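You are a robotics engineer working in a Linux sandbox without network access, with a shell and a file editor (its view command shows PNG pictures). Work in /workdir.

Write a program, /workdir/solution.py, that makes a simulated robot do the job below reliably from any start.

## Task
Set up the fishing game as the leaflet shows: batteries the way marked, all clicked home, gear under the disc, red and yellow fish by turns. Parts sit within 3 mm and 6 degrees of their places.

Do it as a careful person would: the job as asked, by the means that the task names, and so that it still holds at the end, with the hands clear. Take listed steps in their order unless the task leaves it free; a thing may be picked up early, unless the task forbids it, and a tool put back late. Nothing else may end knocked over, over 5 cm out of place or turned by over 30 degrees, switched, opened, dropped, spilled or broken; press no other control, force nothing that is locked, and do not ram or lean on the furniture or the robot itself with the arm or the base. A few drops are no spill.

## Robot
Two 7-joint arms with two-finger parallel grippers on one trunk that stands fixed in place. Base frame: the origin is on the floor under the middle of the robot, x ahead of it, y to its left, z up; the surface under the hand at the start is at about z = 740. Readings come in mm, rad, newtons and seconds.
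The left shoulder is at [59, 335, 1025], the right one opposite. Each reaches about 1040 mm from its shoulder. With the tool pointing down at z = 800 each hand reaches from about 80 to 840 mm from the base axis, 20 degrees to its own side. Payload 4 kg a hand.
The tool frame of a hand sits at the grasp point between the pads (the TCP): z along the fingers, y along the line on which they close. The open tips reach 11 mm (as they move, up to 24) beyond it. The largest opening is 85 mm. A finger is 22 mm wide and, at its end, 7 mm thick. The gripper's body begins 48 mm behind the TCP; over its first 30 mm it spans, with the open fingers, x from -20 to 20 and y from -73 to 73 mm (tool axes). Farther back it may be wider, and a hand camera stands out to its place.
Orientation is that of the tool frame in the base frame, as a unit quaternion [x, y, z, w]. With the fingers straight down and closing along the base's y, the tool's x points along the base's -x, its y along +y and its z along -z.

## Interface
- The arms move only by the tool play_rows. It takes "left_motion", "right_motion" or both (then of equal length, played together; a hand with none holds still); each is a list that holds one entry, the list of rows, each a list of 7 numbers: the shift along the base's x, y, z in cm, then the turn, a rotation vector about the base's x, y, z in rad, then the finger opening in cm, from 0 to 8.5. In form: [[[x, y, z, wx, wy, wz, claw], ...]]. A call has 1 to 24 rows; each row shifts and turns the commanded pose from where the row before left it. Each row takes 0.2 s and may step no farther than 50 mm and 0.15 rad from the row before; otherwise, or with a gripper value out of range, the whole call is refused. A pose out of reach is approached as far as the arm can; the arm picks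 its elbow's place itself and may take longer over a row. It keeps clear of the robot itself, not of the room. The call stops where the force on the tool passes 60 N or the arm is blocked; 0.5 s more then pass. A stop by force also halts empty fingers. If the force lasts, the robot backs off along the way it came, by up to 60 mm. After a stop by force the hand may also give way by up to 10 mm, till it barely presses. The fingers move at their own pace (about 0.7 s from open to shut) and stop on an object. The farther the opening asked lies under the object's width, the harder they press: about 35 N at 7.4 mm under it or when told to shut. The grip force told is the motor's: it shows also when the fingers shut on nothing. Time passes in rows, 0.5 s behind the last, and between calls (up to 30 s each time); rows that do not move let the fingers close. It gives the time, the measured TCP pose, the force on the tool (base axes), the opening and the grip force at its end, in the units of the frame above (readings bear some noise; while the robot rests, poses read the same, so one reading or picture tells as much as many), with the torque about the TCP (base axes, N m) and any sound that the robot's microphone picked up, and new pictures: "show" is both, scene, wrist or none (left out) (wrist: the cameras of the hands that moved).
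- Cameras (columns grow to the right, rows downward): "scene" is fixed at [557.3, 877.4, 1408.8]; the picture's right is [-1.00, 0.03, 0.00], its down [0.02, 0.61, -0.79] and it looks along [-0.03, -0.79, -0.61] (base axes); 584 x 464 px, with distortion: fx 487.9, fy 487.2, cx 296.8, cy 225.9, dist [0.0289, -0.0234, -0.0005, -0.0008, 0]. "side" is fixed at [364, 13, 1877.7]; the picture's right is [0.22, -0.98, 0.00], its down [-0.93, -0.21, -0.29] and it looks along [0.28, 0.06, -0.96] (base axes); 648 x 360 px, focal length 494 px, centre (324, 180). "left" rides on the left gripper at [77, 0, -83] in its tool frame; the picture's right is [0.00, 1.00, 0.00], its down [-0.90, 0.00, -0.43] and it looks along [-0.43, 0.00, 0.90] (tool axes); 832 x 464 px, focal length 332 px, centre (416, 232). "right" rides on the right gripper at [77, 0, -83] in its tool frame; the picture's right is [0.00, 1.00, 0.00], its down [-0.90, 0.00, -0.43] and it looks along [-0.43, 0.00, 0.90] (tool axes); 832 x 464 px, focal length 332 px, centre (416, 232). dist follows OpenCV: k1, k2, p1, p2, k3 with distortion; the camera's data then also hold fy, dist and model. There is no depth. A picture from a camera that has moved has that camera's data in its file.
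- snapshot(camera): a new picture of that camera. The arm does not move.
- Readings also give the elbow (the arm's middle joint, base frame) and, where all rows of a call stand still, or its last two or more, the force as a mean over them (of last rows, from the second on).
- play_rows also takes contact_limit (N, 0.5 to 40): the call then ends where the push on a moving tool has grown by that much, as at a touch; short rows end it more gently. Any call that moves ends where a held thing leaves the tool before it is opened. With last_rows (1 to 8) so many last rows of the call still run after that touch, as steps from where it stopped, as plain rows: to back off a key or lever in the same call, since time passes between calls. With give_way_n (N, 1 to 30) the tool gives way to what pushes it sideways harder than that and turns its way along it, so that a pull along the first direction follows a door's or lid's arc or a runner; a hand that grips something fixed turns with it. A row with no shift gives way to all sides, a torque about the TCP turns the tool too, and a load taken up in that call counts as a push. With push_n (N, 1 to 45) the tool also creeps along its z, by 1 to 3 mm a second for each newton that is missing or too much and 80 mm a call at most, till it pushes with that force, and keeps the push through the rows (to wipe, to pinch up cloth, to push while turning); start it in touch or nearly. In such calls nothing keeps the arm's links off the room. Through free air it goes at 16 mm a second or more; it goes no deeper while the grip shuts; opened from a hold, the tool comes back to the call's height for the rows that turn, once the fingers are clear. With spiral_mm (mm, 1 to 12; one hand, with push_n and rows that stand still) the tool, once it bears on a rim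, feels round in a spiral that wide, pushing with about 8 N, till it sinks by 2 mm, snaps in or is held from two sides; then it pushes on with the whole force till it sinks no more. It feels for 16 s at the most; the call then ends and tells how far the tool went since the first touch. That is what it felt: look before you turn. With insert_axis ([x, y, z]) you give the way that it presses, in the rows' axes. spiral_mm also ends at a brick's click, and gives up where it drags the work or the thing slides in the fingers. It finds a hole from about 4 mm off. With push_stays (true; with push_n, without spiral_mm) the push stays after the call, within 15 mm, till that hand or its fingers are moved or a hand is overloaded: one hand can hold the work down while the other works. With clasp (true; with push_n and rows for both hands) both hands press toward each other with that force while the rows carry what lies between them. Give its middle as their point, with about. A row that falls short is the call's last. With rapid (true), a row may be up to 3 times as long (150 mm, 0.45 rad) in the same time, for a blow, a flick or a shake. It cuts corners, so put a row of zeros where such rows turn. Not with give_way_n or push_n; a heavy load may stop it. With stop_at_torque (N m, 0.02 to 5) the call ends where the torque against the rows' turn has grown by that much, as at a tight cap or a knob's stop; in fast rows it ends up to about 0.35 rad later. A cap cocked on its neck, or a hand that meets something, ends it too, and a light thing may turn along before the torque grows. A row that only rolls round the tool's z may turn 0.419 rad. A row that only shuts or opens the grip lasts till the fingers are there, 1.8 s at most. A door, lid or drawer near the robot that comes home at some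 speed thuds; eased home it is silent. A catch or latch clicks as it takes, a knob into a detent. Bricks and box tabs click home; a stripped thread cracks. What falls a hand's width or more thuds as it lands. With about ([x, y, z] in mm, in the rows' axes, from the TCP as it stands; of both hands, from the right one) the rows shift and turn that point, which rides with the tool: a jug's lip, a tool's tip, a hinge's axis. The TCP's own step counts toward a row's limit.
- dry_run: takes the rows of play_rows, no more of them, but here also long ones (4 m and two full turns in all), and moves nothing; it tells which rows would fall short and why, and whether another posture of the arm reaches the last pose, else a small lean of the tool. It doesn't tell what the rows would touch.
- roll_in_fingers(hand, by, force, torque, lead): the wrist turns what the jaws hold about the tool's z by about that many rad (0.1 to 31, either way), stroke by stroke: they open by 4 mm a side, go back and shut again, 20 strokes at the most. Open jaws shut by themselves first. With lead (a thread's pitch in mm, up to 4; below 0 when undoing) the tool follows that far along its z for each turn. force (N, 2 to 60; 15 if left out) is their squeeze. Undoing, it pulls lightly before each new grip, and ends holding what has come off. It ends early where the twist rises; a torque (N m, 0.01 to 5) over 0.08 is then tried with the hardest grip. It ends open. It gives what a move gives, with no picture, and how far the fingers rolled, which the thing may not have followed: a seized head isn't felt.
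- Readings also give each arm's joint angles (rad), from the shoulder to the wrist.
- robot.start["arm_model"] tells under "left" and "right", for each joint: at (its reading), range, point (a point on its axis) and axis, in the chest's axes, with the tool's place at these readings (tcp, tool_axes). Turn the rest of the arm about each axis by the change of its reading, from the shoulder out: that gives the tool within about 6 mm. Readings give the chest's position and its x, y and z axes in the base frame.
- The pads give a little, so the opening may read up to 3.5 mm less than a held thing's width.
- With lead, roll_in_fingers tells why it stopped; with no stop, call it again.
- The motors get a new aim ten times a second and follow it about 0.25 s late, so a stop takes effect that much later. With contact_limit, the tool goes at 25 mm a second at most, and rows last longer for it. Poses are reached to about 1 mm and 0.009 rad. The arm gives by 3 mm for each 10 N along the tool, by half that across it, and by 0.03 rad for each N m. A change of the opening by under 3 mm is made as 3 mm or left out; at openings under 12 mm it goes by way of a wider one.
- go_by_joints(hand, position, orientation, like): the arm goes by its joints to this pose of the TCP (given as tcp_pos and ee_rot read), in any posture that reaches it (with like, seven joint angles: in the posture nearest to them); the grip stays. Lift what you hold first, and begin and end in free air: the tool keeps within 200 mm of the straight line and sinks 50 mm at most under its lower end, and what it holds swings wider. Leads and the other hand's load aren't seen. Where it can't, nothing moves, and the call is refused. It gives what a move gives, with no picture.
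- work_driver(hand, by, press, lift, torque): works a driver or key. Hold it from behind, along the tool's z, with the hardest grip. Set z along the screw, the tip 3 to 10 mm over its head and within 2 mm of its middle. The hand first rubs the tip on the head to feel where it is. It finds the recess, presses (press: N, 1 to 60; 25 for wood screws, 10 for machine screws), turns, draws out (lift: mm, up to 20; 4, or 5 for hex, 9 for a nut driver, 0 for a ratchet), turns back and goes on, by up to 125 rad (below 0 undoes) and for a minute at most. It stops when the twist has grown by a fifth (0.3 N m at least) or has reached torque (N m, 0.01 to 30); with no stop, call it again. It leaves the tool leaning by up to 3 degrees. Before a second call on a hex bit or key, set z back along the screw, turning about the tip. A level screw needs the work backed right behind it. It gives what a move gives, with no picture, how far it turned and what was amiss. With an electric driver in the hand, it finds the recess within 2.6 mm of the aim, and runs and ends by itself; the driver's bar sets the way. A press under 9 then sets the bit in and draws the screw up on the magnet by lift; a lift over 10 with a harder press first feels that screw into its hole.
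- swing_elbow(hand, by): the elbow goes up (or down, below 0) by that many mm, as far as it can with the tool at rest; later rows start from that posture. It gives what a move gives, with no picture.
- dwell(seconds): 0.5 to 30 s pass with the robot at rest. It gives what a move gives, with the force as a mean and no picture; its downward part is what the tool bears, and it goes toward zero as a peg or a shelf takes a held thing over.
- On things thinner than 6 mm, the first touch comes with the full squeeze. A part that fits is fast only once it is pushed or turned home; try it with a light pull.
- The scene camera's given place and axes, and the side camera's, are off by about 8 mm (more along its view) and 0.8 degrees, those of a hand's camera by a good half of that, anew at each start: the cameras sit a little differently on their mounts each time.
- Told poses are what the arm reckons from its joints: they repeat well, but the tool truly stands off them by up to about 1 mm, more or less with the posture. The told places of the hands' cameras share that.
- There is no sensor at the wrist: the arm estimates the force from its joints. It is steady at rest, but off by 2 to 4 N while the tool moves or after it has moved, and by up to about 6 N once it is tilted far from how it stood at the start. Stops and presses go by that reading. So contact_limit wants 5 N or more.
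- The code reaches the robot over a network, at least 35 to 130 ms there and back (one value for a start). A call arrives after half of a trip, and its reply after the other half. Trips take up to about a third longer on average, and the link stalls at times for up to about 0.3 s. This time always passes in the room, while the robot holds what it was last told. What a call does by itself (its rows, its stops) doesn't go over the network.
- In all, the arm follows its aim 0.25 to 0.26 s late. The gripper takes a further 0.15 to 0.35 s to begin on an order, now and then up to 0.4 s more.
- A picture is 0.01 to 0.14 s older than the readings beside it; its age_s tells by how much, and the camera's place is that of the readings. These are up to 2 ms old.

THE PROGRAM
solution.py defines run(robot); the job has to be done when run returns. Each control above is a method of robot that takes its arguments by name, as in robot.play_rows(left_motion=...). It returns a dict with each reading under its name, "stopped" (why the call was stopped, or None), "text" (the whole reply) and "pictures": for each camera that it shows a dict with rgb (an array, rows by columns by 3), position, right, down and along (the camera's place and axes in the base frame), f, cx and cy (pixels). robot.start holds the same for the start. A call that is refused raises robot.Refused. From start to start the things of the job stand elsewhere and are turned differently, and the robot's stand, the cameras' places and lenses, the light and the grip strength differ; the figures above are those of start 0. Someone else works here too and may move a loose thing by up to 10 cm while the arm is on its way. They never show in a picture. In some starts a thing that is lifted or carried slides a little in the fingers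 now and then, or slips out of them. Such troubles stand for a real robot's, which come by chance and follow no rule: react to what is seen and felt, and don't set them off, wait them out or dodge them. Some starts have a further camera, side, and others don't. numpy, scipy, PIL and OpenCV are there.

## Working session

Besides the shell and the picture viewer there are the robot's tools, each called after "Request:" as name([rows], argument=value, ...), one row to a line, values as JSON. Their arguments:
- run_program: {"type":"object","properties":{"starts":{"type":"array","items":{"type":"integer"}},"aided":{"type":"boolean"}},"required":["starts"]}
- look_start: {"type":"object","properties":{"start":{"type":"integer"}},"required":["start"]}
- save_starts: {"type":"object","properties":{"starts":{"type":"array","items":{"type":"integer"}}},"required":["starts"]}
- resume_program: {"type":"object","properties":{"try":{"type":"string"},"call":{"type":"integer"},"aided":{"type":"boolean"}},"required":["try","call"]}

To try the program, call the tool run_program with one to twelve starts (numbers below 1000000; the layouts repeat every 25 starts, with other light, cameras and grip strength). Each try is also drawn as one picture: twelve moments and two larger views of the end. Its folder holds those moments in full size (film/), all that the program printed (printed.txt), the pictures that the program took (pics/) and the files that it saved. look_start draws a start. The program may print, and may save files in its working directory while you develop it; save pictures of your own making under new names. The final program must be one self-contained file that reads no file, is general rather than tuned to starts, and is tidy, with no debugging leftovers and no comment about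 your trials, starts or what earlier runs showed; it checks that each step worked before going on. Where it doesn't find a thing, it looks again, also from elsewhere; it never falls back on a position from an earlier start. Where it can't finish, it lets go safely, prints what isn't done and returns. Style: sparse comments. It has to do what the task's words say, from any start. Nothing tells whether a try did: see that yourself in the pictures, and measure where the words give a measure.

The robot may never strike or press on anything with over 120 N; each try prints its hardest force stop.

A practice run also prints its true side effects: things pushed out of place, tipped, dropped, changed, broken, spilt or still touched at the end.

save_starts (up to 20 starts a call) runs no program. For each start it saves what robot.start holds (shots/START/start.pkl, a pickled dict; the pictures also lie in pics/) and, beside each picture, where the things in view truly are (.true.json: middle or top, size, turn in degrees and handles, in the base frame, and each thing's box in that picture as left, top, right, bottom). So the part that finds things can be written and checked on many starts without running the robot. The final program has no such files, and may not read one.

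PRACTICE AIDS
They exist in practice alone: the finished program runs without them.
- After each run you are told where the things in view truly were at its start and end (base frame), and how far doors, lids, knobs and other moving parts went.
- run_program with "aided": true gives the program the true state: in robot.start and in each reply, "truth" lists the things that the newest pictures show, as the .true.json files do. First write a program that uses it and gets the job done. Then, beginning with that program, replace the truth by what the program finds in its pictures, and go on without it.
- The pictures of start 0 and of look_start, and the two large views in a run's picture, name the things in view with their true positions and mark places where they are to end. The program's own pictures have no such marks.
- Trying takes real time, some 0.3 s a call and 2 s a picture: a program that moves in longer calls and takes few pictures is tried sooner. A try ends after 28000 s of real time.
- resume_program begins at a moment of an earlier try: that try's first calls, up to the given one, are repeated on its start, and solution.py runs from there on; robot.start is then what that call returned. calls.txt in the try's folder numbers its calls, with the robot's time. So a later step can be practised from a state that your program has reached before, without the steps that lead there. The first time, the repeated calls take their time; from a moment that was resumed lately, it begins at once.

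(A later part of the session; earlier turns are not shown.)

View /workdir/tmp/lay.png

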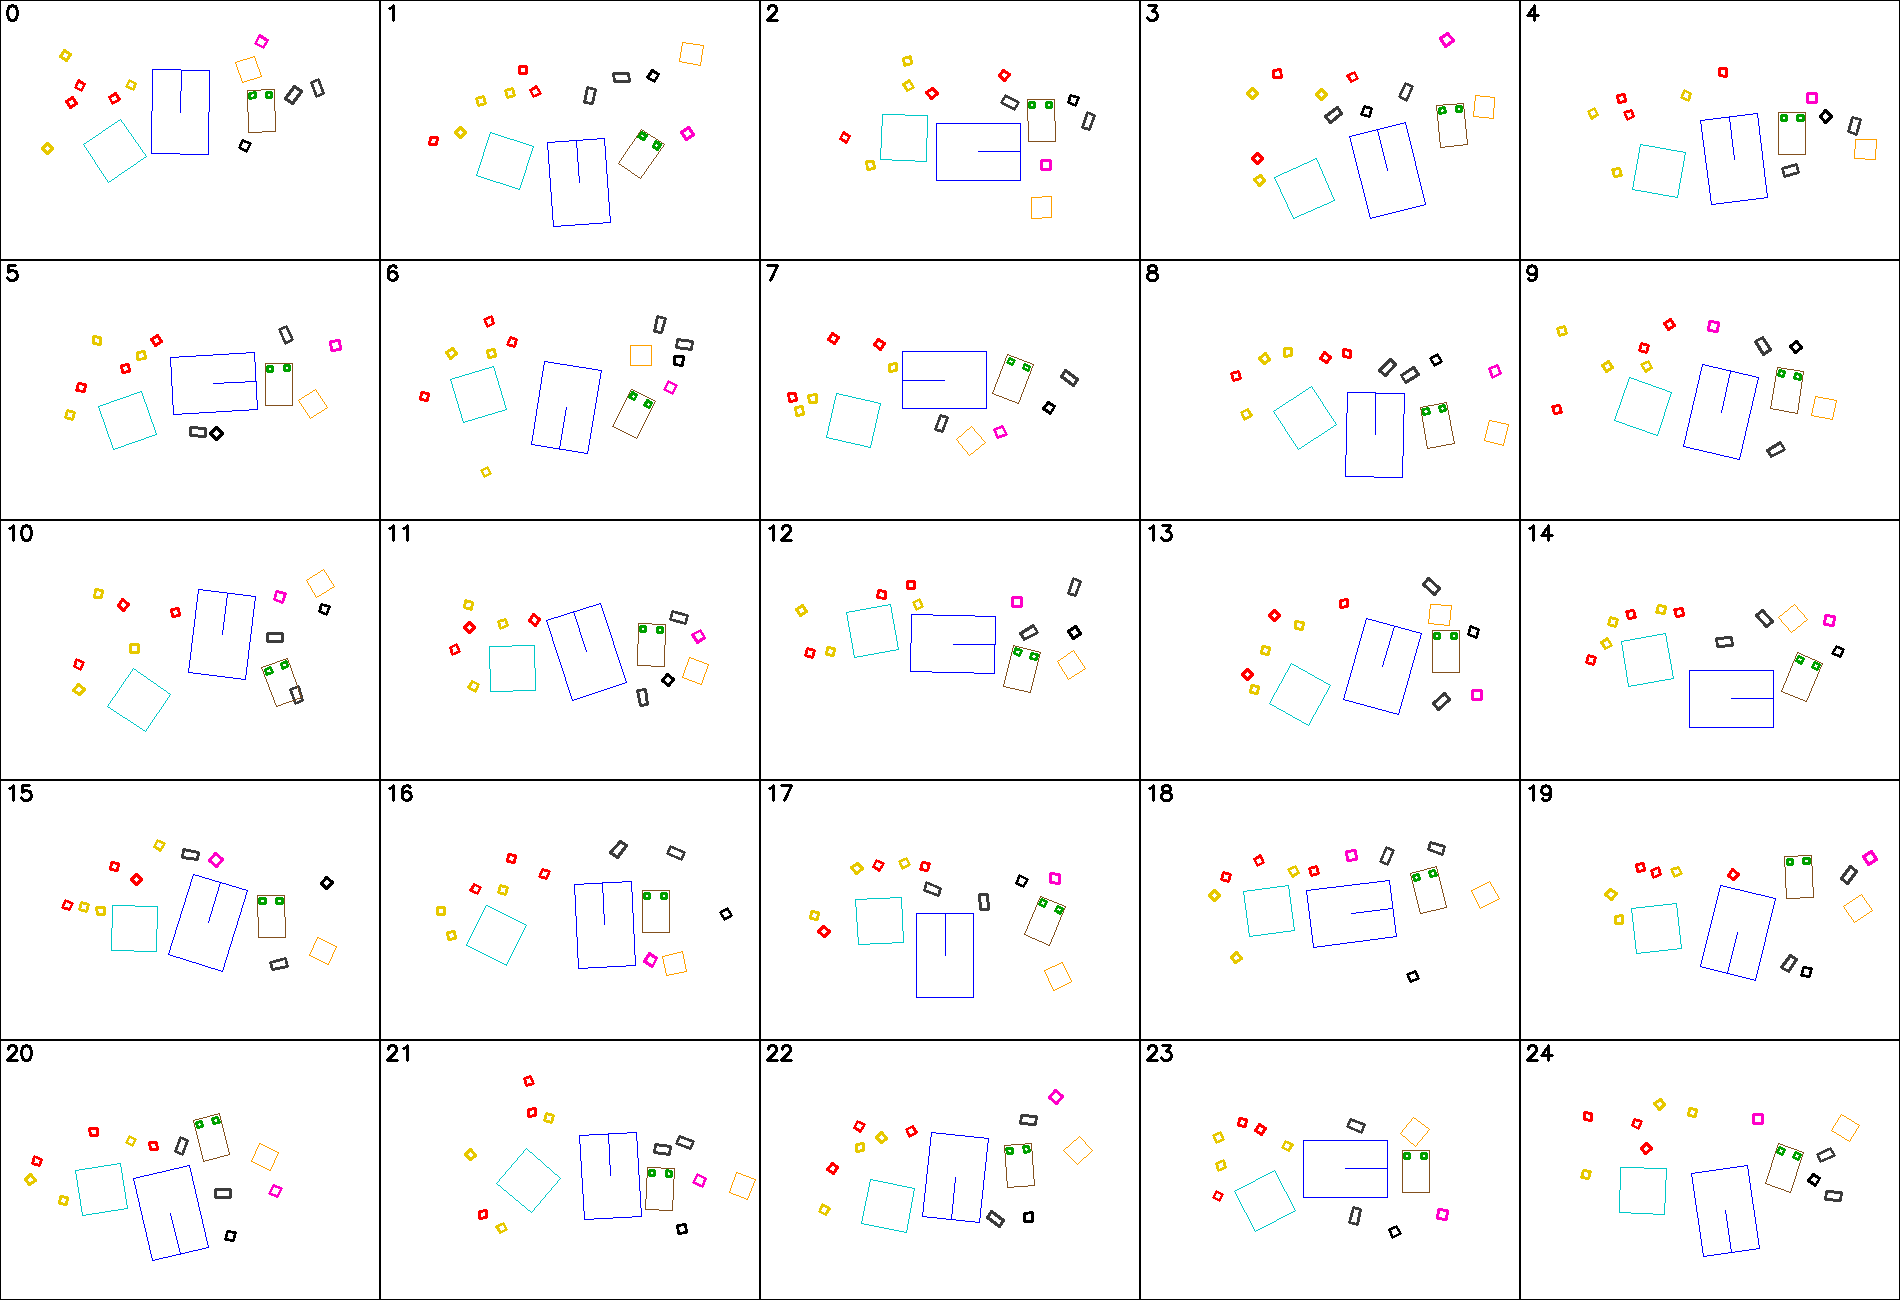

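```bash
cd /workdir; mkdir -p dev; cat > dev/lib0.py <<'E'
import numpy as np, cv2, pickle
from scipy.spatial.transform import Rotation as Rot
DOWN=np.array([[-1.,0,0],[0,1,0],[0,0,-1]])
def Rz(a): return Rot.from_rotvec([0,0,a]).as_matrix()
def Ry(a): return Rot.from_rotvec([0,a,0]).as_matrix()
def ori(yaw,pitch=0): return Rz(np.radians(yaw))@Ry(np.radians(-pitch))@DOWN
class Arm:
    def __init__(s,robot,name):
        s.r=robot;s.n=name;st=robot.start
        s.p=np.array(st[name+'_tcp_pos']);s.R=Rot.from_quat(st[name+'_ee_rot']).as_matrix();s.w=min(85,st[name+'_width']);s.last=st
    def rows(s,p,R,w,step=45,n=None):
        d=np.array(p,float)-s.p;rv=Rot.from_matrix(R@s.R.T).as_rotvec()
        n=n or max(1,int(np.ceil(np.linalg.norm(d)/step)),int(np.ceil(np.linalg.norm(rv)/0.14)))
        return [[*(d/n/10),*(rv/n),w/10] for i in range(n)]
    def go(s,p=None,R=None,w=None,step=45,n=None,**kw):
        p=s.p if p is None else np.array(p,float);R=s.R if R is None else R;w=s.w if w is None else w
        rows=s.rows(p,R,w,step,n)
        rows=[[float(x) for x in r] for r in rows]
        for i in range(0,len(rows),24):
            o=s.r.play_rows(**{s.n+'_motion':[rows[i:i+24]]},**kw)
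        s.p,s.R,s.w=p,R,w;s.last=o
        print(s.n,'cmd',p.round(1),'got',o[s.n+'_tcp_pos'],o[s.n+'_ee_rot'],'F',o[s.n+'_contact_force'],'w',o[s.n+'_width'],o[s.n+'_gripper_force'],o['stopped'],o['time_s'],o[s.n+'_joint angles'])
        return o
    def lookat(s,target,dist,yaw,pitch):
        R=ori(yaw,pitch);al=R@np.array([-0.43,0,0.903])
        cam=np.array(target,float)-al*dist
        return s.go(cam-R@np.array([77,0,-83.]),R,show='wrist')
E
cat dev/lib0.py > solution.py; cat >> solution.py <<'E'
def run(robot):
    L=Arm(robot,'left');R=Arm(robot,'right')
    L.go([400,450,1020])
    o=R.lookat([960,0,880],260,0,35)
    print(o['text']); print(o.keys())
    R.lookat([960,60,900],200,0,35)
    R.lookat([960,-90,900],200,0,35)
    R.lookat([940,60,830],200,0,35)
    R.lookat([940,-90,830],200,0,35)
    R.go([700,0,950],ori(0))
    R.lookat([690,32,770],250,0,-25)
    R.lookat([760,32,770],170,0,-25)
    R.lookat([760,32,770],170,0,0)
    R.lookat([680,32,770],180,0,-25)
    R.lookat([680,32,770],180,0,0)
    R.lookat([750,32,770],180,60,0)
    R.lookat([750,32,770],180,90,10)
    R.lookat([640,32,770],200,90,10)
    o=robot.snapshot(camera='right');print(o)
E
```

```text
(no output)
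```

Request:
run_program(starts=[0], aided=true)

```text
start 0: the program ran to its end; ended at 29 s after 16 calls; force stops 0; side effects: none; picture: runs/003_start0/film.png
truly, at the start (base frame, mm): fishing game base middle [660.0, 32.0, 776.0], turned -1.0 degrees; drive gear middle [548.0, -182.0, 745.0], turned 152.0 degrees; pond disc middle [531.0, 251.0, 760.0], turned -56.0 degrees; red toy fish middle [705.0, 252.0, 760.0], turned -62.0 degrees; yellow toy fish middle [750.0, 196.0, 760.0], turned -113.0 degrees; red toy fish middle [691.0, 395.0, 760.0], turned -59.0 degrees; yellow toy fish middle [539.0, 475.0, 760.0], turned -135.0 degrees; red toy fish middle [748.0, 367.0, 760.0], turned 152.0 degrees; yellow toy fish middle [848.0, 415.0, 760.0], turned 150.0 degrees; toy fishing rod middle [715.0, -208.0, 820.0], turned -88.0 degrees; toy fishing rod middle [716.0, -264.0, 820.0], turned -88.0 degrees; round battery middle [739.0, -425.0, 753.0], turned 21.0 degrees; round battery middle [717.0, -345.0, 753.0], turned -37.0 degrees; battery cover middle [803.0, -195.0, 758.0], turned 108.0 degrees; hub cap middle [894.0, -238.0, 749.0], turned -29.0 degrees; parts holder middle [664.0, -238.0, 760.0], turned -88.0 degrees
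truly, at the end (base frame, mm): fishing game base middle [660.0, 32.0, 776.0], turned -1.0 degrees; drive gear middle [548.0, -182.0, 745.0], turned 152.0 degrees; pond disc middle [531.0, 251.0, 760.0], turned -56.0 degrees; red toy fish middle [705.0, 252.0, 760.0], turned -62.0 degrees; yellow toy fish middle [750.0, 196.0, 760.0], turned -113.0 degrees; red toy fish middle [691.0, 395.0, 760.0], turned -59.0 degrees; yellow toy fish middle [539.0, 475.0, 760.0], turned -135.0 degrees; red toy fish middle [748.0, 367.0, 760.0], turned 152.0 degrees; yellow toy fish middle [848.0, 415.0, 760.0], turned 150.0 degrees; toy fishing rod middle [715.0, -208.0, 820.0], turned -88.0 degrees; toy fishing rod middle [716.0, -264.0, 820.0], turned -88.0 degrees; round battery middle [739.0, -425.0, 753.0], turned 21.0 degrees; round battery middle [717.0, -345.0, 753.0], turned -37.0 degrees; battery cover middle [803.0, -195.0, 758.0], turned 108.0 degrees; hub cap middle [894.0, -238.0, 749.0], turned -29.0 degrees; parts holder middle [664.0, -238.0, 760.0], turned -88.0 degrees
2.0, 'tilt': 0, 'foot_top_z': [740.0, 780.0]}, {'name': 'yellow toy fish', 'centre': [848.0, 415.0, 760.0], 'size': [24.0, 24.0, 40.0], 'yaw': 150.0, 'tilt': 0, 'foot_top_z': [740.0, 780.0]}, {'name': 'toy fishing rod', 'centre': [715.0, -208.0, 820.0], 'size': [18.0, 17.0, 140.0], 'yaw': -88.0, 'tilt': 0, 'foot_top_z': [750.0, 890.0]}, {'name': 'toy fishing rod', 'centre': [716.0, -264.0, 820.0], 'size': [18.0, 17.0, 140.0], 'yaw': -88.0, 'tilt': 0, 'foot_top_z': [750.0, 890.0]}, {'name': 'round battery', 'centre': [739.0, -425.0, 753.0], 'size': [50.0, 26.0, 26.0], 'yaw': 21.0, 'tilt': 0, 'foot_top_z': [740.0, 765.0]}, {'name': 'round battery', 'centre': [717.0, -345.0, 753.0], 'size': [50.0, 26.0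, 26.0], 'yaw': -37.0, 'tilt': 0, 'foot_top_z': [740.0, 765.0]}, {'name': 'battery cover', 'centre': [803.0, -195.0, 758.0], 'size': [66.0, 70.0, 36.0], 'yaw': 108.0, 'tilt': 0, 'foot_top_z': [740.0, 776.0]}, {'name': 'hub cap', 'centre': [894.0, -238.0, 749.0], 'size': [30.0, 30.0, 18.0], 'yaw': -29.0, 'tilt': 0, 'foot_top_z': [740.0, 758.0]}, {'name': 'parts holder', 'centre': [664.0, -238.0, 760.0], 'size': [90.0, 140.0, 40.0], 'yaw': -88.0, 'tilt': 0, 'foot_top_z': [740.0, 780.0]}], 'pictures': {'right': {'position': array([ 468.8, -143.8, 1023.5]), 'right': array([-0.8828,  0.4696,  0.003 ]), 'down': array([0.3306, 0.617 , 0.7142]), 'along': array([ 0.3335,  0.6315, -0.7   ]), 'f': 331.5, 'cx': 416.0, 'cy': 232.0, 'age_s': 0.129, 'rgb': array([[[159, 136,  95],
        [155, 133,  91],
        [146, 124,  83],
        ...,
        [133, 122,  85],
        [133, 122,  85],
        [131, 121,  84]],

       [[150, 128,  86],
        [147, 124,  83],
        [143, 121,  80],
        ...,
        [133, 122,  85],
        [134, 122,  86],
        [135, 123,  87]],

       [[152, 129,  87],
        [147, 125,  83],
        [146, 123,  83],
        ...,
        [133, 122,  85],
        [134, 124,  87],
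        [134, 124,  88]],

       ...,

       [[224, 203, 165],
        [224, 205, 165],
        [225, 205, 166],
        ...,
        [107,  91,  58],
        [108,  91,  58],
        [108,  90,  56]],

       [[224, 203, 165],
        [225, 205, 166],
        [224, 203, 165],
        ...,
        [108,  91,  59],
        [110,  92,  60],
        [108,  90,  58]],

       [[224, 204, 165],
        [225, 205, 166],
        [225, 204, 166],
        ...,
        [108,  91,  59],
        [110,  93,  61],
        [111,  93,  59]]], shape=(464, 832, 3), dtype=uint8)}}}
```

```bash
cd /workdir; ls runs runs/003_start0 runs/003_start0/pics; cut -c1-400 runs/003_start0/printed.txt | head -50; cat runs/003_start0/calls.txt | cut -c1-200
```

```text
runs:
003_start0

runs/003_start0:
calls.txt
film
film.png
pics
printed.txt
solution.py

runs/003_start0/pics:
000_left.json
000_left.png
000_right.json
000_right.png
000_scene.json
000_scene.png
000_side.json
000_side.png
002_right.json
002_right.png
003_right.json
003_right.png
005_right.json
005_right.png
006_right.json
006_right.png
007_right.json
007_right.png
010_right.json
010_right.png
011_right.json
011_right.png
013_right.json
013_right.png
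014_right.json
014_right.png
015_right.json
015_right.png
017_right.json
017_right.png
018_right.json
018_right.png
019_right.json
019_right.png
021_right.json
021_right.png
left cmd [ 400.  450. 1020.] got [399.7, 450.3, 1020.2] [0.0, 1.0, -0.002, 0.003] F [-1.2, -0.7, 0.5] w 85.2 0.1 None 2.0 [-1.269, 0.394, -1.258, 1.751, 0.387, 1.281, 3.061]
right cmd [844.4   0.  984.4] got [844.2, -0.4, 983.6] [0.0, 0.954, 0.001, 0.3] F [2.4, 0.9, 1.3] w 85.2 0.0 None 4.7 [0.403, 1.157, -0.637, 0.36, 0.942, 1.192, 2.478]
time_s: 4.7
left_tcp_pos: [400.0, 450.0, 1020.0]
left_ee_rot: [0.0, 1.0, 0.0, 0.001]
left_contact_force: [-0.9, 0.0, 2.5]
left_wrist_torque: [0.01, -0.07, 0.14]
left_width: 85.2
left_gripper_force: 0.1
left_joint angles: [-1.26, 0.394, -1.251, 1.747, 0.389, 1.285, 3.058]
left_elbow: [98.0, 481.0, 1416.0]
right_tcp_pos: [844.2, -0.4, 983.6]
right_ee_rot: [0.0, 0.954, 0.001, 0.3]
right_contact_force: [2.4, 0.9, 1.3]
right_wrist_torque: [-0.1, 0.36, -0.01]
right_width: 85.2
right_gripper_force: 0.0
right_joint angles: [0.403, 1.157, -0.637, 0.36, 0.942, 1.192, 2.478]
right_elbow: [415.9, -185.9, 1196.9]
right joints allow a turn about the tool's z of: [5.585, -0.524]
chest position: [-0.0, 0.1, 1024.7]
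chest axes: [[1.0, 0.0001, 0.0], [-0.0001, 1.0, 0.0], [0.0, 0.0, 1.0]]
dict_keys(['stopped', 'text', 'time_s', 'left_tcp_pos', 'left_ee_rot', 'left_contact_force', 'left_wrist_torque', 'left_width', 'left_gripper_force', 'left_joint angles', 'left_elbow', 'right_tcp_pos', 'right_ee_rot', 'right_contact_force', 'right_wrist_torque', 'right_width', 'right_gripper_force', 'right_joint angles', 'right_elbow', "right joints allow a turn about the tool's z of", 'chest posi
right cmd [896.6  60.  974.8] got [854.0, 11.3, 982.0] [0.0, 0.954, 0.002, 0.301] F [1.9, 0.8, 1.5] w 85.2 0.0 None 5.9 [0.492, 1.272, -0.639, 0.052, 0.93, 1.292, 2.615]
right cmd [896.6 -90.  974.8] got [854.8, -138.4, 982.7] [0.0, 0.953, 0.001, 0.302] F [1.4, 3.6, 2.9] w 85.2 0.2 None 7.9 [0.094, 0.995, -0.653, 0.778, 0.897, 0.977, 2.482]
right cmd [876.6  60.  904.8] got [834.8, 11.2, 912.8] [0.0, 0.953, 0.0, 0.302] F [2.9, 2.2, 1.5] w 85.2 0.1 None 10.1 [0.386, 1.157, -0.546, 0.599, 0.942, 1.009, 2.306]
right cmd [876.6 -90.  904.8] got [834.9, -137.2, 911.7] [0.0, 0.953, 0.0, 0.301] F [1.6, 1.2, 2.8] w 85.2 0.1 None 12.3 [0.08, 0.991, -0.576, 1.012, 0.965, 0.787, 2.302]
right cmd [700.   0. 950.] got [658.3, -47.9, 956.7] [0.0, 1.0, 0.003, 0.004] F [2.0, -1.2, 2.5] w 85.2 0.0 None 13.9 [0.264, 1.033, -0.726, 0.599, 0.609, 1.62, 2.494]
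right cmd [722.7  32.  912.3] got [663.2, -39.3, 946.5] [-0.001, 0.999, 0.0, -0.051] F [2.4, -0.9, 3.8] w 85.2 0.0 None 15.5 [0.424, 1.255, -0.679, 0.028, 0.627, 1.957, 2.686]
right cmd [793.3  32.  832.3] got [669.1, -41.4, 937.2] [-0.002, 0.999, 0.005, -0.05] F [-1.1, 0.3, 2.2] w 85.2 0.0 None 18.7 [0.408, 1.264, -0.749, 0.045, 0.682, 1.93, 2.686]
right cmd [763.9  32.  840.5] got [639.2, -41.5, 946.2] [0.002, 0.986, 0.004, 0.168] F [2.3, -0.1, 2.9] w 85.2 0.1 None 20.7 [0.178, 0.792, -0.73, 1.25, 0.81, 1.084, 2.129]
right cmd [713.3  32.  842.3] got [588.4, -41.1, 947.7] [0.0, 0.999, 0.005, -0.049] F [2.4, 1.3, 3.8] w 85.2 0.0 None 22.3 [0.202, 0.967, -0.81, 0.848, 0.564, 1.583, 2.367]
right cmd [679.6  32.  849.5] got [554.8, -41.4, 954.6] [-0.001, 0.986, 0.004, 0.169] F [0.7, 3.9, 0.0] w 85.2 0.0 None 23.9 [0.171, 0.639, -0.768, 1.518, 0.801, 1.012, 1.965]
right cmd [749.8  31.7 849.5] got [626.0, -40.8, 955.2] [-0.493, 0.853, 0.09, 0.144] F [1.3, 0.9, 1.4] w 85.2 0.1 None 26.5 [-0.168, 1.239, -1.712, 1.236, 1.309, 1.464, 3.065]
right cmd [750.   17.8 848.3] got [625.3, -42.1, 954.6] [-0.506, 0.845, 0.093, 0.148] F [0.6, 0.2, 1.8] w 85.2 0.1 None 27.6 [-0.127, 1.391, -1.977, 1.248, 1.543, 1.662, 3.06]
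right cmd [640.    6.2 864.6] got [515.0, -54.5, 970.9] [-0.506, 0.845, 0.092, 0.148] F [1.6, -1.0, 1.5] w 85.2 0.1 None 29.0 [-0.211, 1.353, -2.042, 1.63, 1.449, 1.693, 2.73]
{'stopped': None, 'text': 'taken', 'taken': '', 'truth': [{'name': 'fishing game base', 'centre': [660.0, 32.0, 776.0], 'size': [280.0, 190.0, 73.0], 'yaw': -1.0, 'tilt': 0, 'foot_top_z': [740.0, 813.0]}, {'name': 'drive gear', 'centre': [548.0, -182.0, 745.0], 'size': [27.0, 27.0, 11.0], 'yaw': 152.0, 'tilt': 0, 'foot_top_z': [740.0, 751.0]}, {'name': 'pond disc', 'centre': [531.0, 251.0, 760.0],
        [155, 133,  91],
        [146, 124,  83],
        ...,
        [133, 122,  85],
        [133, 122,  85],
        [131, 121,  84]],

       [[150, 128,  86],
        [147, 124,  83],
        [143, 121,  80],
        ...,
        [133, 122,  85],
        [134, 122,  86],
1 2.0 s play_rows
2 4.7 s play_rows
3 5.9 s play_rows
4 7.9 s play_rows
5 10.1 s play_rows
6 12.3 s play_rows
7 13.9 s play_rows
8 15.5 s play_rows
9 18.7 s play_rows
10 20.7 s play_rows
11 22.3 s play_rows
12 23.9 s play_rows
13 26.5 s play_rows
14 27.6 s play_rows
15 29.0 s play_rows
16 29.1 s snapshot
```

```bash
cd /workdir; cat > mont.py <<'E'
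import sys,cv2,numpy as np
# usage: mont.py out cols scale [crop x0,y0,x1,y1|-] files
out,cols,sc,crop=sys.argv[1],int(sys.argv[2]),float(sys.argv[3]),sys.argv[4]
ims=[]
for f in sys.argv[5:]:
    im=cv2.imread(f)
    if crop!='-':
        x0,y0,x1,y1=map(int,crop.split(','));im=im[y0:y1,x0:x1]
    im=cv2.resize(im,None,fx=sc,fy=sc,interpolation=cv2.INTER_CUBIC if sc>1 else cv2.INTER_AREA)
    cv2.putText(im,f.split('/')[-1][:-4],(3,14),0,0.5,(255,0,255),1)
    ims.append(im)
h=max(i.shape[0] for i in ims);w=max(i.shape[1] for i in ims)
ims=[np.pad(i,((0,h-i.shape[0]),(0,w-i.shape[1]),(0,0))) for i in ims]
while len(ims)%cols: ims.append(np.zeros_like(ims[0]))
cv2.imwrite(out,np.vstack([np.hstack(ims[i:i+cols]) for i in range(0,len(ims),cols)]))
E
python3 mont.py tmp/a.png 1 2.2 - runs/003_start0/pics/002_right.png
```

```text
(no output)
```

View /workdir/tmp/a.png

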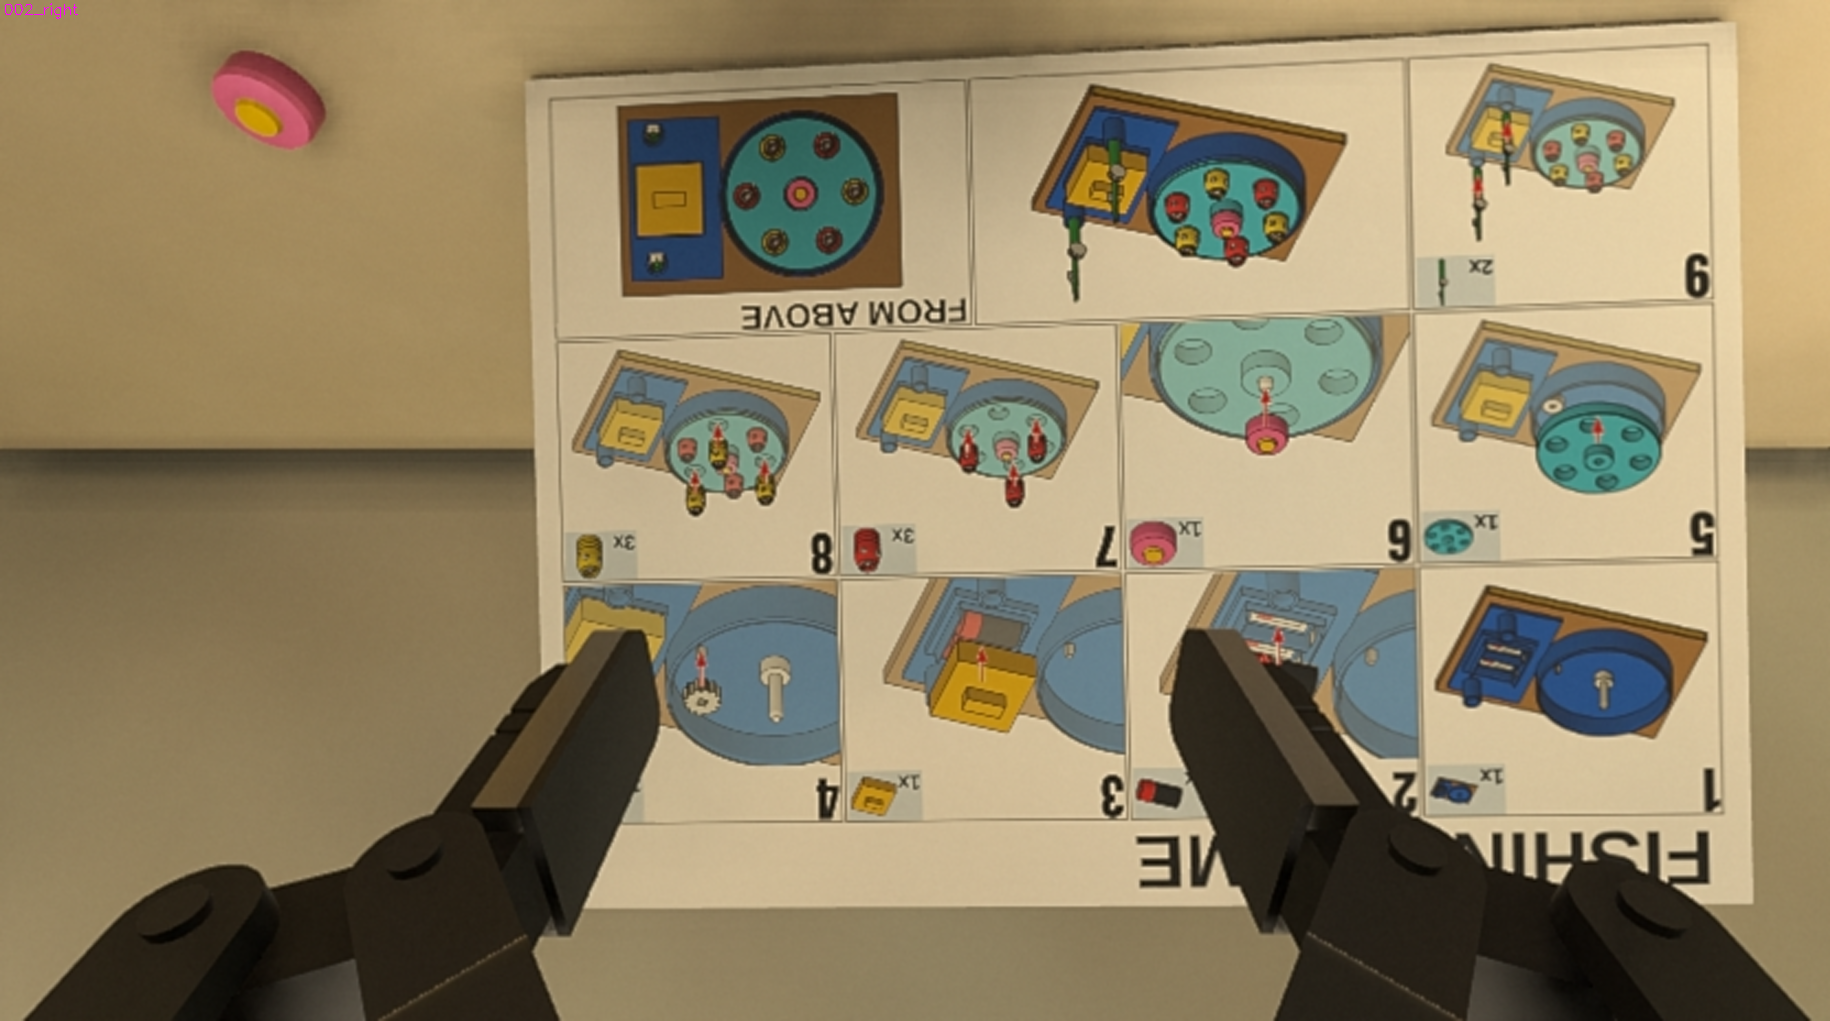

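```bash
cd /workdir; python3 - <<'E'
import cv2,numpy as np
a=[cv2.rotate(cv2.imread(f'runs/003_start0/pics/{n}_right.png'),cv2.ROTATE_180) for n in('003','005','006','007')]
cv2.imwrite('tmp/a.png',cv2.resize(np.vstack([np.hstack(a[:2]),np.hstack(a[2:])]),None,fx=1.2,fy=1.2,interpolation=cv2.INTER_CUBIC))
E
```

```text
(no output)
```

View /workdir/tmp/a.png

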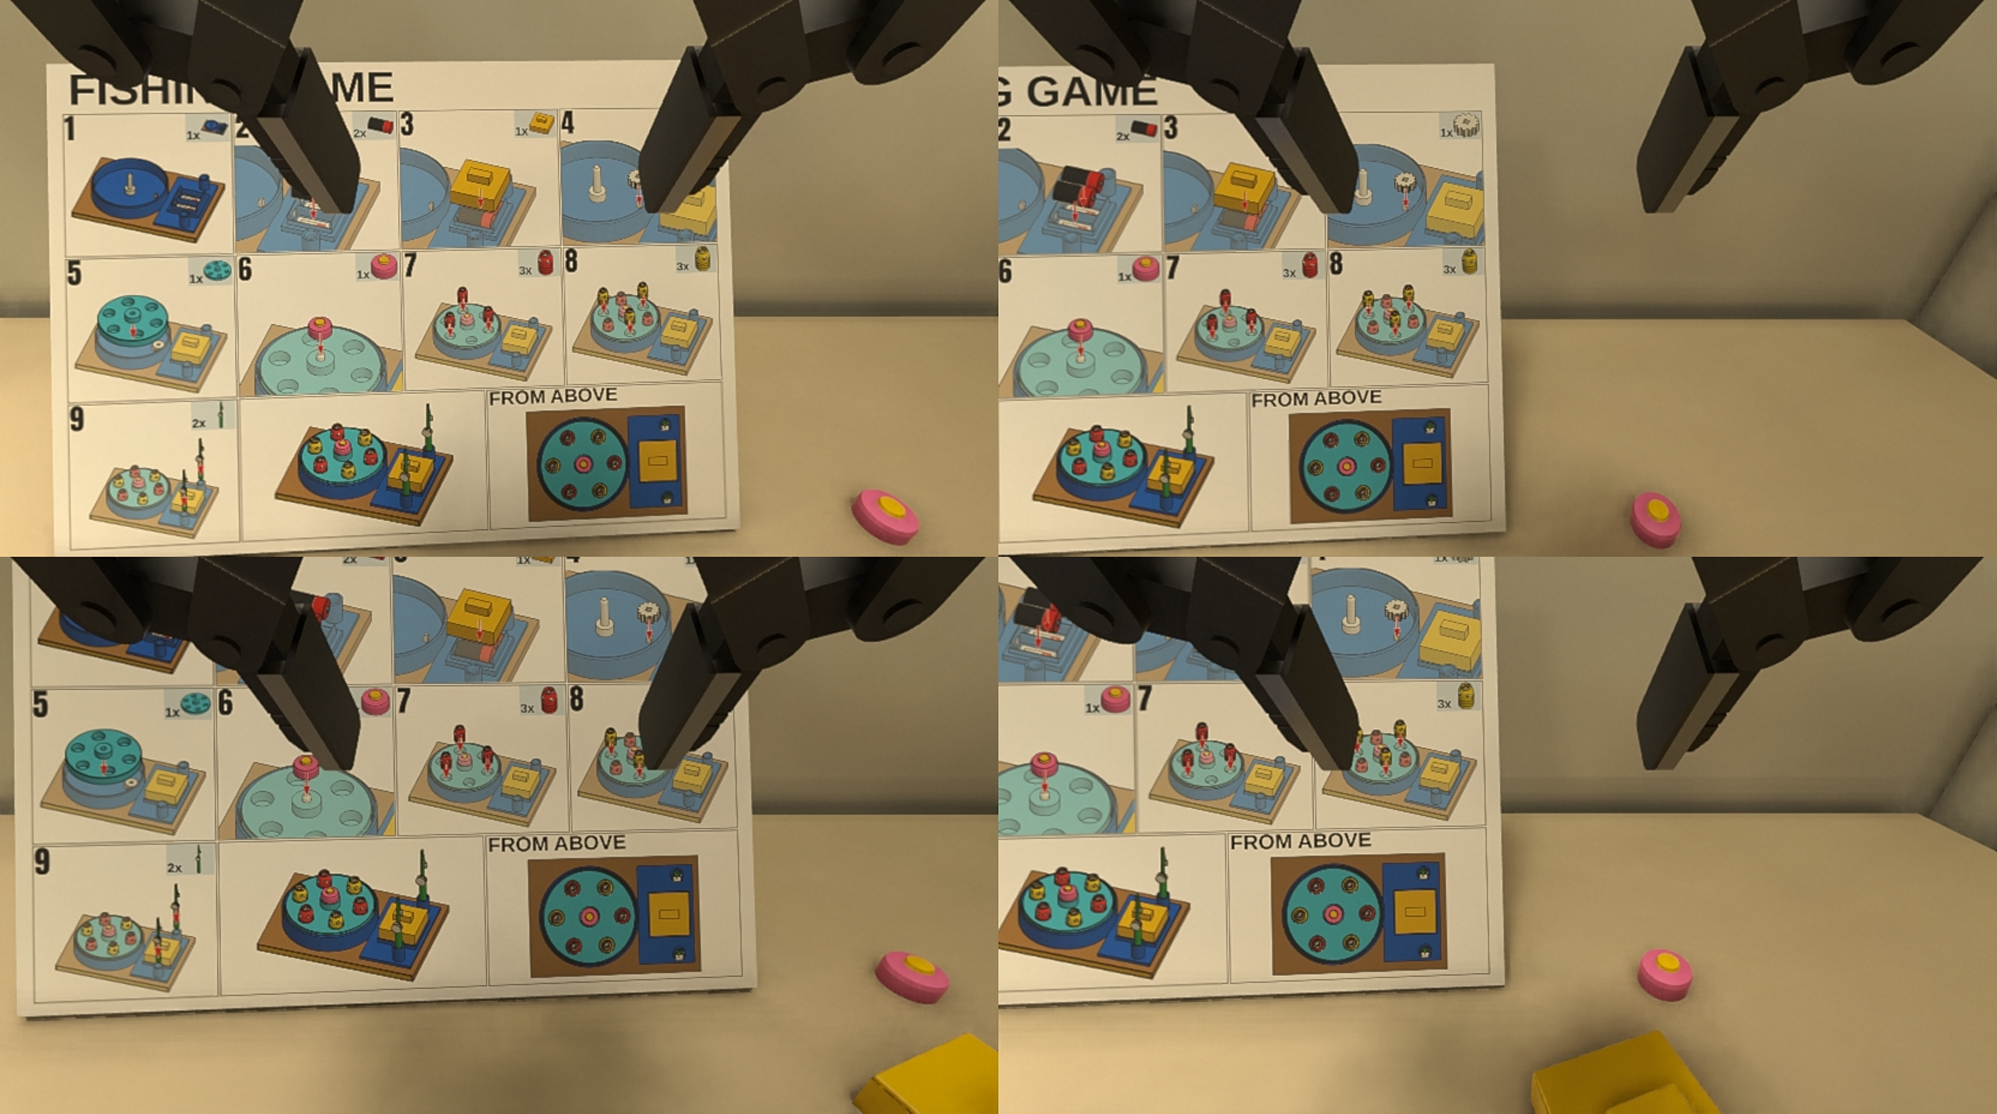

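```bash
cd /workdir; python3 - <<'E'
s=open('dev/lib0.py').read()
s=s.replace("s.p,s.R,s.w=p,R,w;s.last=o","""s.p,s.R,s.w=p,R,w;s.last=o
        m=np.array(o[s.n+'_tcp_pos']);Rm=Rot.from_quat(o[s.n+'_ee_rot']).as_matrix()
        if np.linalg.norm(m-p)>5 or Rot.from_matrix(Rm@R.T).magnitude()>0.05:
            print('SHORT',o['text']);s.p,s.R=m,Rm""")
s=s.replace("""        cam=np.array(target,float)-al*dist
        return s.go(cam-R@np.array([77,0,-83.]),R,show='wrist')""","""        cam=np.array(target,float)-al*dist
        s.go(cam-R@np.array([77,0,-83.]),R);s.r.dwell(seconds=0.5);return s.r.snapshot(camera=s.n)""")
open('dev/lib0.py','w').write(s)
E
cat dev/lib0.py > solution.py; cat >> solution.py <<'E'
def run(robot):
    L=Arm(robot,'left');R=Arm(robot,'right')
    L.go([400,450,1020])
    B=np.array([503,-81,0.]);u=Rz(np.radians(7))
    P=lambda x,y,z:B+u@np.array([x,y,z])
    R.lookat(P(10,0,760),260,7,-25)
    R.lookat(P(95,0,760),160,7,-25)
    R.lookat(P(95,0,760),160,7,0)
    R.lookat(P(20,0,760),190,7,-25)
    R.lookat(P(10,0,760),150,7,-10)
    R.lookat(P(10,0,760),210,7,0)
    R.lookat(P(10,0,760),210,-83,0)
    R.lookat(P(10,0,760),150,-83,0)
    R.lookat(P(10,0,760),210,-83,20)
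    R.lookat(P(95,0,760),190,-83,20)
    R.lookat(P(95,0,760),170,-83,0)
    R.lookat(P(95,0,760),190,-173,0)
    R.lookat(P(95,0,760),220,-173,20)
    R.go([600,-200,1000],ori(0))
    R.lookat([640,-274,830],230,0,30)
    R.go([600,-200,1050],ori(-90))
    R.lookat([640,-274,830],260,-90,30)
    R.go([600,-300,1050],ori(0))
    R.go([645,-420,1000],ori(-90))
    R.lookat([645,-400,750],280,-90,-25)
    R.lookat([645,-386,750],280,-270,-25)
    R.lookat([645,-386,750],160,-270,-25)
    R.lookat([645,-386,750],160,-270,0)
    R.lookat([614,-482,750],170,-270,0)
    R.lookat([536,-518,760],170,-270,0)
    R.lookat([536,-518,760],170,-270,30)
    R.lookat([536,-518,760],190,-180,20)
    L.lookat([463,170,765],180,0,-25)
    L.lookat([463,170,765],200,0,20)
    L.lookat([458,310,765],200,0,20)
    L.lookat([458,310,765],160,0,30)
    L.lookat([458,310,765],170,0,-25)
E
```

```text
(no output)
```

Request:
run_program(starts=[4], aided=true)

```text
start 4: the program ran to its end; ended at 98 s after 89 calls; force stops 0; side effects: none; picture: runs/004_start4/film.png
truly, at the start (base frame, mm): fishing game base middle [503.0, -81.0, 776.0], turned 7.0 degrees; drive gear middle [645.0, -386.0, 745.0], turned -136.0 degrees; pond disc middle [463.0, 170.0, 760.0], turned -100.0 degrees; red toy fish middle [792.0, -44.0, 760.0], turned -91.0 degrees; yellow toy fish middle [715.0, 79.0, 760.0], turned -21.0 degrees; red toy fish middle [651.0, 269.0, 760.0], turned 109.0 degrees; yellow toy fish middle [458.0, 310.0, 760.0], turned -170.0 degrees; red toy fish middle [705.0, 295.0, 760.0], turned -85.0 degrees; yellow toy fish middle [656.0, 390.0, 760.0], turned 119.0 degrees; toy fishing rod middle [640.0, -246.0, 820.0], turned -90.0 degrees; toy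 fishing rod middle [640.0, -302.0, 820.0], turned -90.0 degrees; round battery middle [465.0, -269.0, 753.0], turned -74.0 degrees; round battery middle [614.0, -482.0, 753.0], turned -16.0 degrees; battery cover middle [536.0, -518.0, 758.0], turned -1.0 degrees; hub cap middle [706.0, -340.0, 749.0], turned -92.0 degrees; parts holder middle [589.0, -274.0, 760.0], turned -90.0 degrees
truly, at the end (base frame, mm): fishing game base middle [502.0, -80.0, 776.0], turned 6.0 degrees; drive gear middle [645.0, -386.0, 745.0], turned -136.0 degrees; pond disc middle [463.0, 170.0, 760.0], turned -100.0 degrees; red toy fish middle [792.0, -44.0, 760.0], turned -91.0 degrees; yellow toy fish middle [715.0, 79.0, 760.0], turned -21.0 degrees; red toy fish middle [651.0, 269.0, 760.0], turned 109.0 degrees; yellow toy fish middle [458.0, 310.0, 760.0], turned -170.0 degrees; red toy fish middle [705.0, 295.0, 760.0], turned -85.0 degrees; yellow toy fish middle [656.0, 390.0, 760.0], turned 119.0 degrees; toy fishing rod middle [640.0, -246.0, 820.0], turned -90.0 degrees; toy fishing rod middle [640.0, -302.0, 820.0], turned -90.0 degrees; round battery middle [465.0, -269.0, 753.0], turned -74.0 degrees; round battery middle [614.0, -482.0, 753.0], turned -16.0 degrees; battery cover middle [536.0, -518.0, 758.0], turned -1.0 degrees; hub cap middle [706.0, -340.0, 749.0], turned -92.0 degrees; parts holder middle [589.0, -274.0, 760.0], turned -90.0 degrees
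1084.1]
right hand out of reach, approached as far as the arm can: row 1 (row 1: joint 6, 7 at its end (1 is at the shoulder); short by 9.0 mm and 0.07 rad)
right joints allow a turn about the tool's z of: [6.109, 0.0]
chest position: [0.0, -0.1, 1024.7]
chest axes: [[1.0, 0.0, 0.0], [0.0, 1.0, 0.0001], [0.0, -0.0001, 1.0]]
right cmd [ 536.  -549.9  823. ] got [630.4, -402.4, 871.8] [-0.174, 0.976, 0.042, -0.121] F [1.6, 0.4, 1.0] w 85.2 0.0 None 77.1 [-0.459, 1.445, -1.808, 0.831, 1.491, 2.049, 3.061]
SHORT time_s: 79.0
left_tcp_pos: [400.4, 449.7, 1020.4]
left_ee_rot: [-0.001, 1.0, 0.0, 0.0]
left_contact_force: [-1.3, 0.3, 0.6]
left_wrist_torque: [-0.02, -0.24, -0.02]
left_width: 85.2
left_gripper_force: 0.1
left_joint angles: [-1.251, 0.393, -1.243, 1.745, 0.386, 1.285, 3.061]
left_elbow: [100.0, 479.9, 1415.9]
right_tcp_pos: [628.9, -402.3, 871.6]
right_ee_rot: [-0.178, 0.976, 0.041, -0.122]
right_contact_force: [3.3, 0.0, 0.8]
right_wrist_torque: [-0.01, 0.47, 0.03]
right_width: 85.2
right_gripper_force: 0.0
right_joint angles: [-0.463, 1.445, -1.808, 0.84, 1.487, 2.051, 3.065]
right_elbow: [427.0, -527.0, 1083.9]
right hand out of reach, approached as far as the arm can: row 1 (row 1: joint 6, 7 at its end (1 is at the shoulder); short by 6.0 mm and 0.14 rad)
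right joints allow a turn about the tool's z of: [6.109, 0.0]
chest position: [0.0, -0.0, 1024.7]
chest axes: [[1.0, 0.0, 0.0], [0.0, 1.0, 0.0], [0.0, 0.0, 1.0]]
right cmd [ 570.7 -518.   841.6] got [628.9, -402.3, 871.6] [-0.178, 0.976, 0.041, -0.122] F [3.3, 0.0, 0.8] w 85.2 0.0 None 79.0 [-0.463, 1.445, -1.808, 0.84, 1.487, 2.051, 3.065]
left cmd [496.3 170.  837.3] got [496.5, 168.9, 836.8] [-0.001, 0.976, 0.001, -0.219] F [-1.6, -1.1, 1.4] w 85.2 0.1 None 82.4 [-0.106, 1.065, -0.852, 1.237, 0.49, 1.504, 2.438]
left cmd [421.2 170.  853.6] got [421.2, 170.0, 853.5] [0.002, 0.985, 0.001, 0.174] F [0.2, 2.0, 0.4] w 85.2 0.0 None 85.5 [0.182, 0.408, -0.48, 2.26, 1.087, 0.433, 1.557]
left cmd [416.2 310.  853.6] got [416.3, 309.9, 853.7] [0.0, 0.985, 0.0, 0.175] F [0.2, -2.3, 0.7] w 85.2 0.1 None 88.3 [-0.298, 0.321, -0.456, 2.409, 1.114, 0.199, 1.955]
left cmd [434.4 310.  822.3] got [436.5, 309.7, 823.9] [-0.001, 0.967, 0.0, 0.255] F [0.0, -1.5, 2.1] w 85.2 0.1 None 93.7 [-0.757, 1.145, -1.504, 2.531, 1.897, 1.314, 1.25]
left cmd [491.3 310.  827.3] got [491.6, 309.8, 828.0] [0.002, 0.976, -0.004, -0.217] F [0.2, 0.2, 0.8] w 85.2 0.0 None 97.0 [-0.511, 1.281, -1.34, 1.361, 0.92, 1.721, 2.354]
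```

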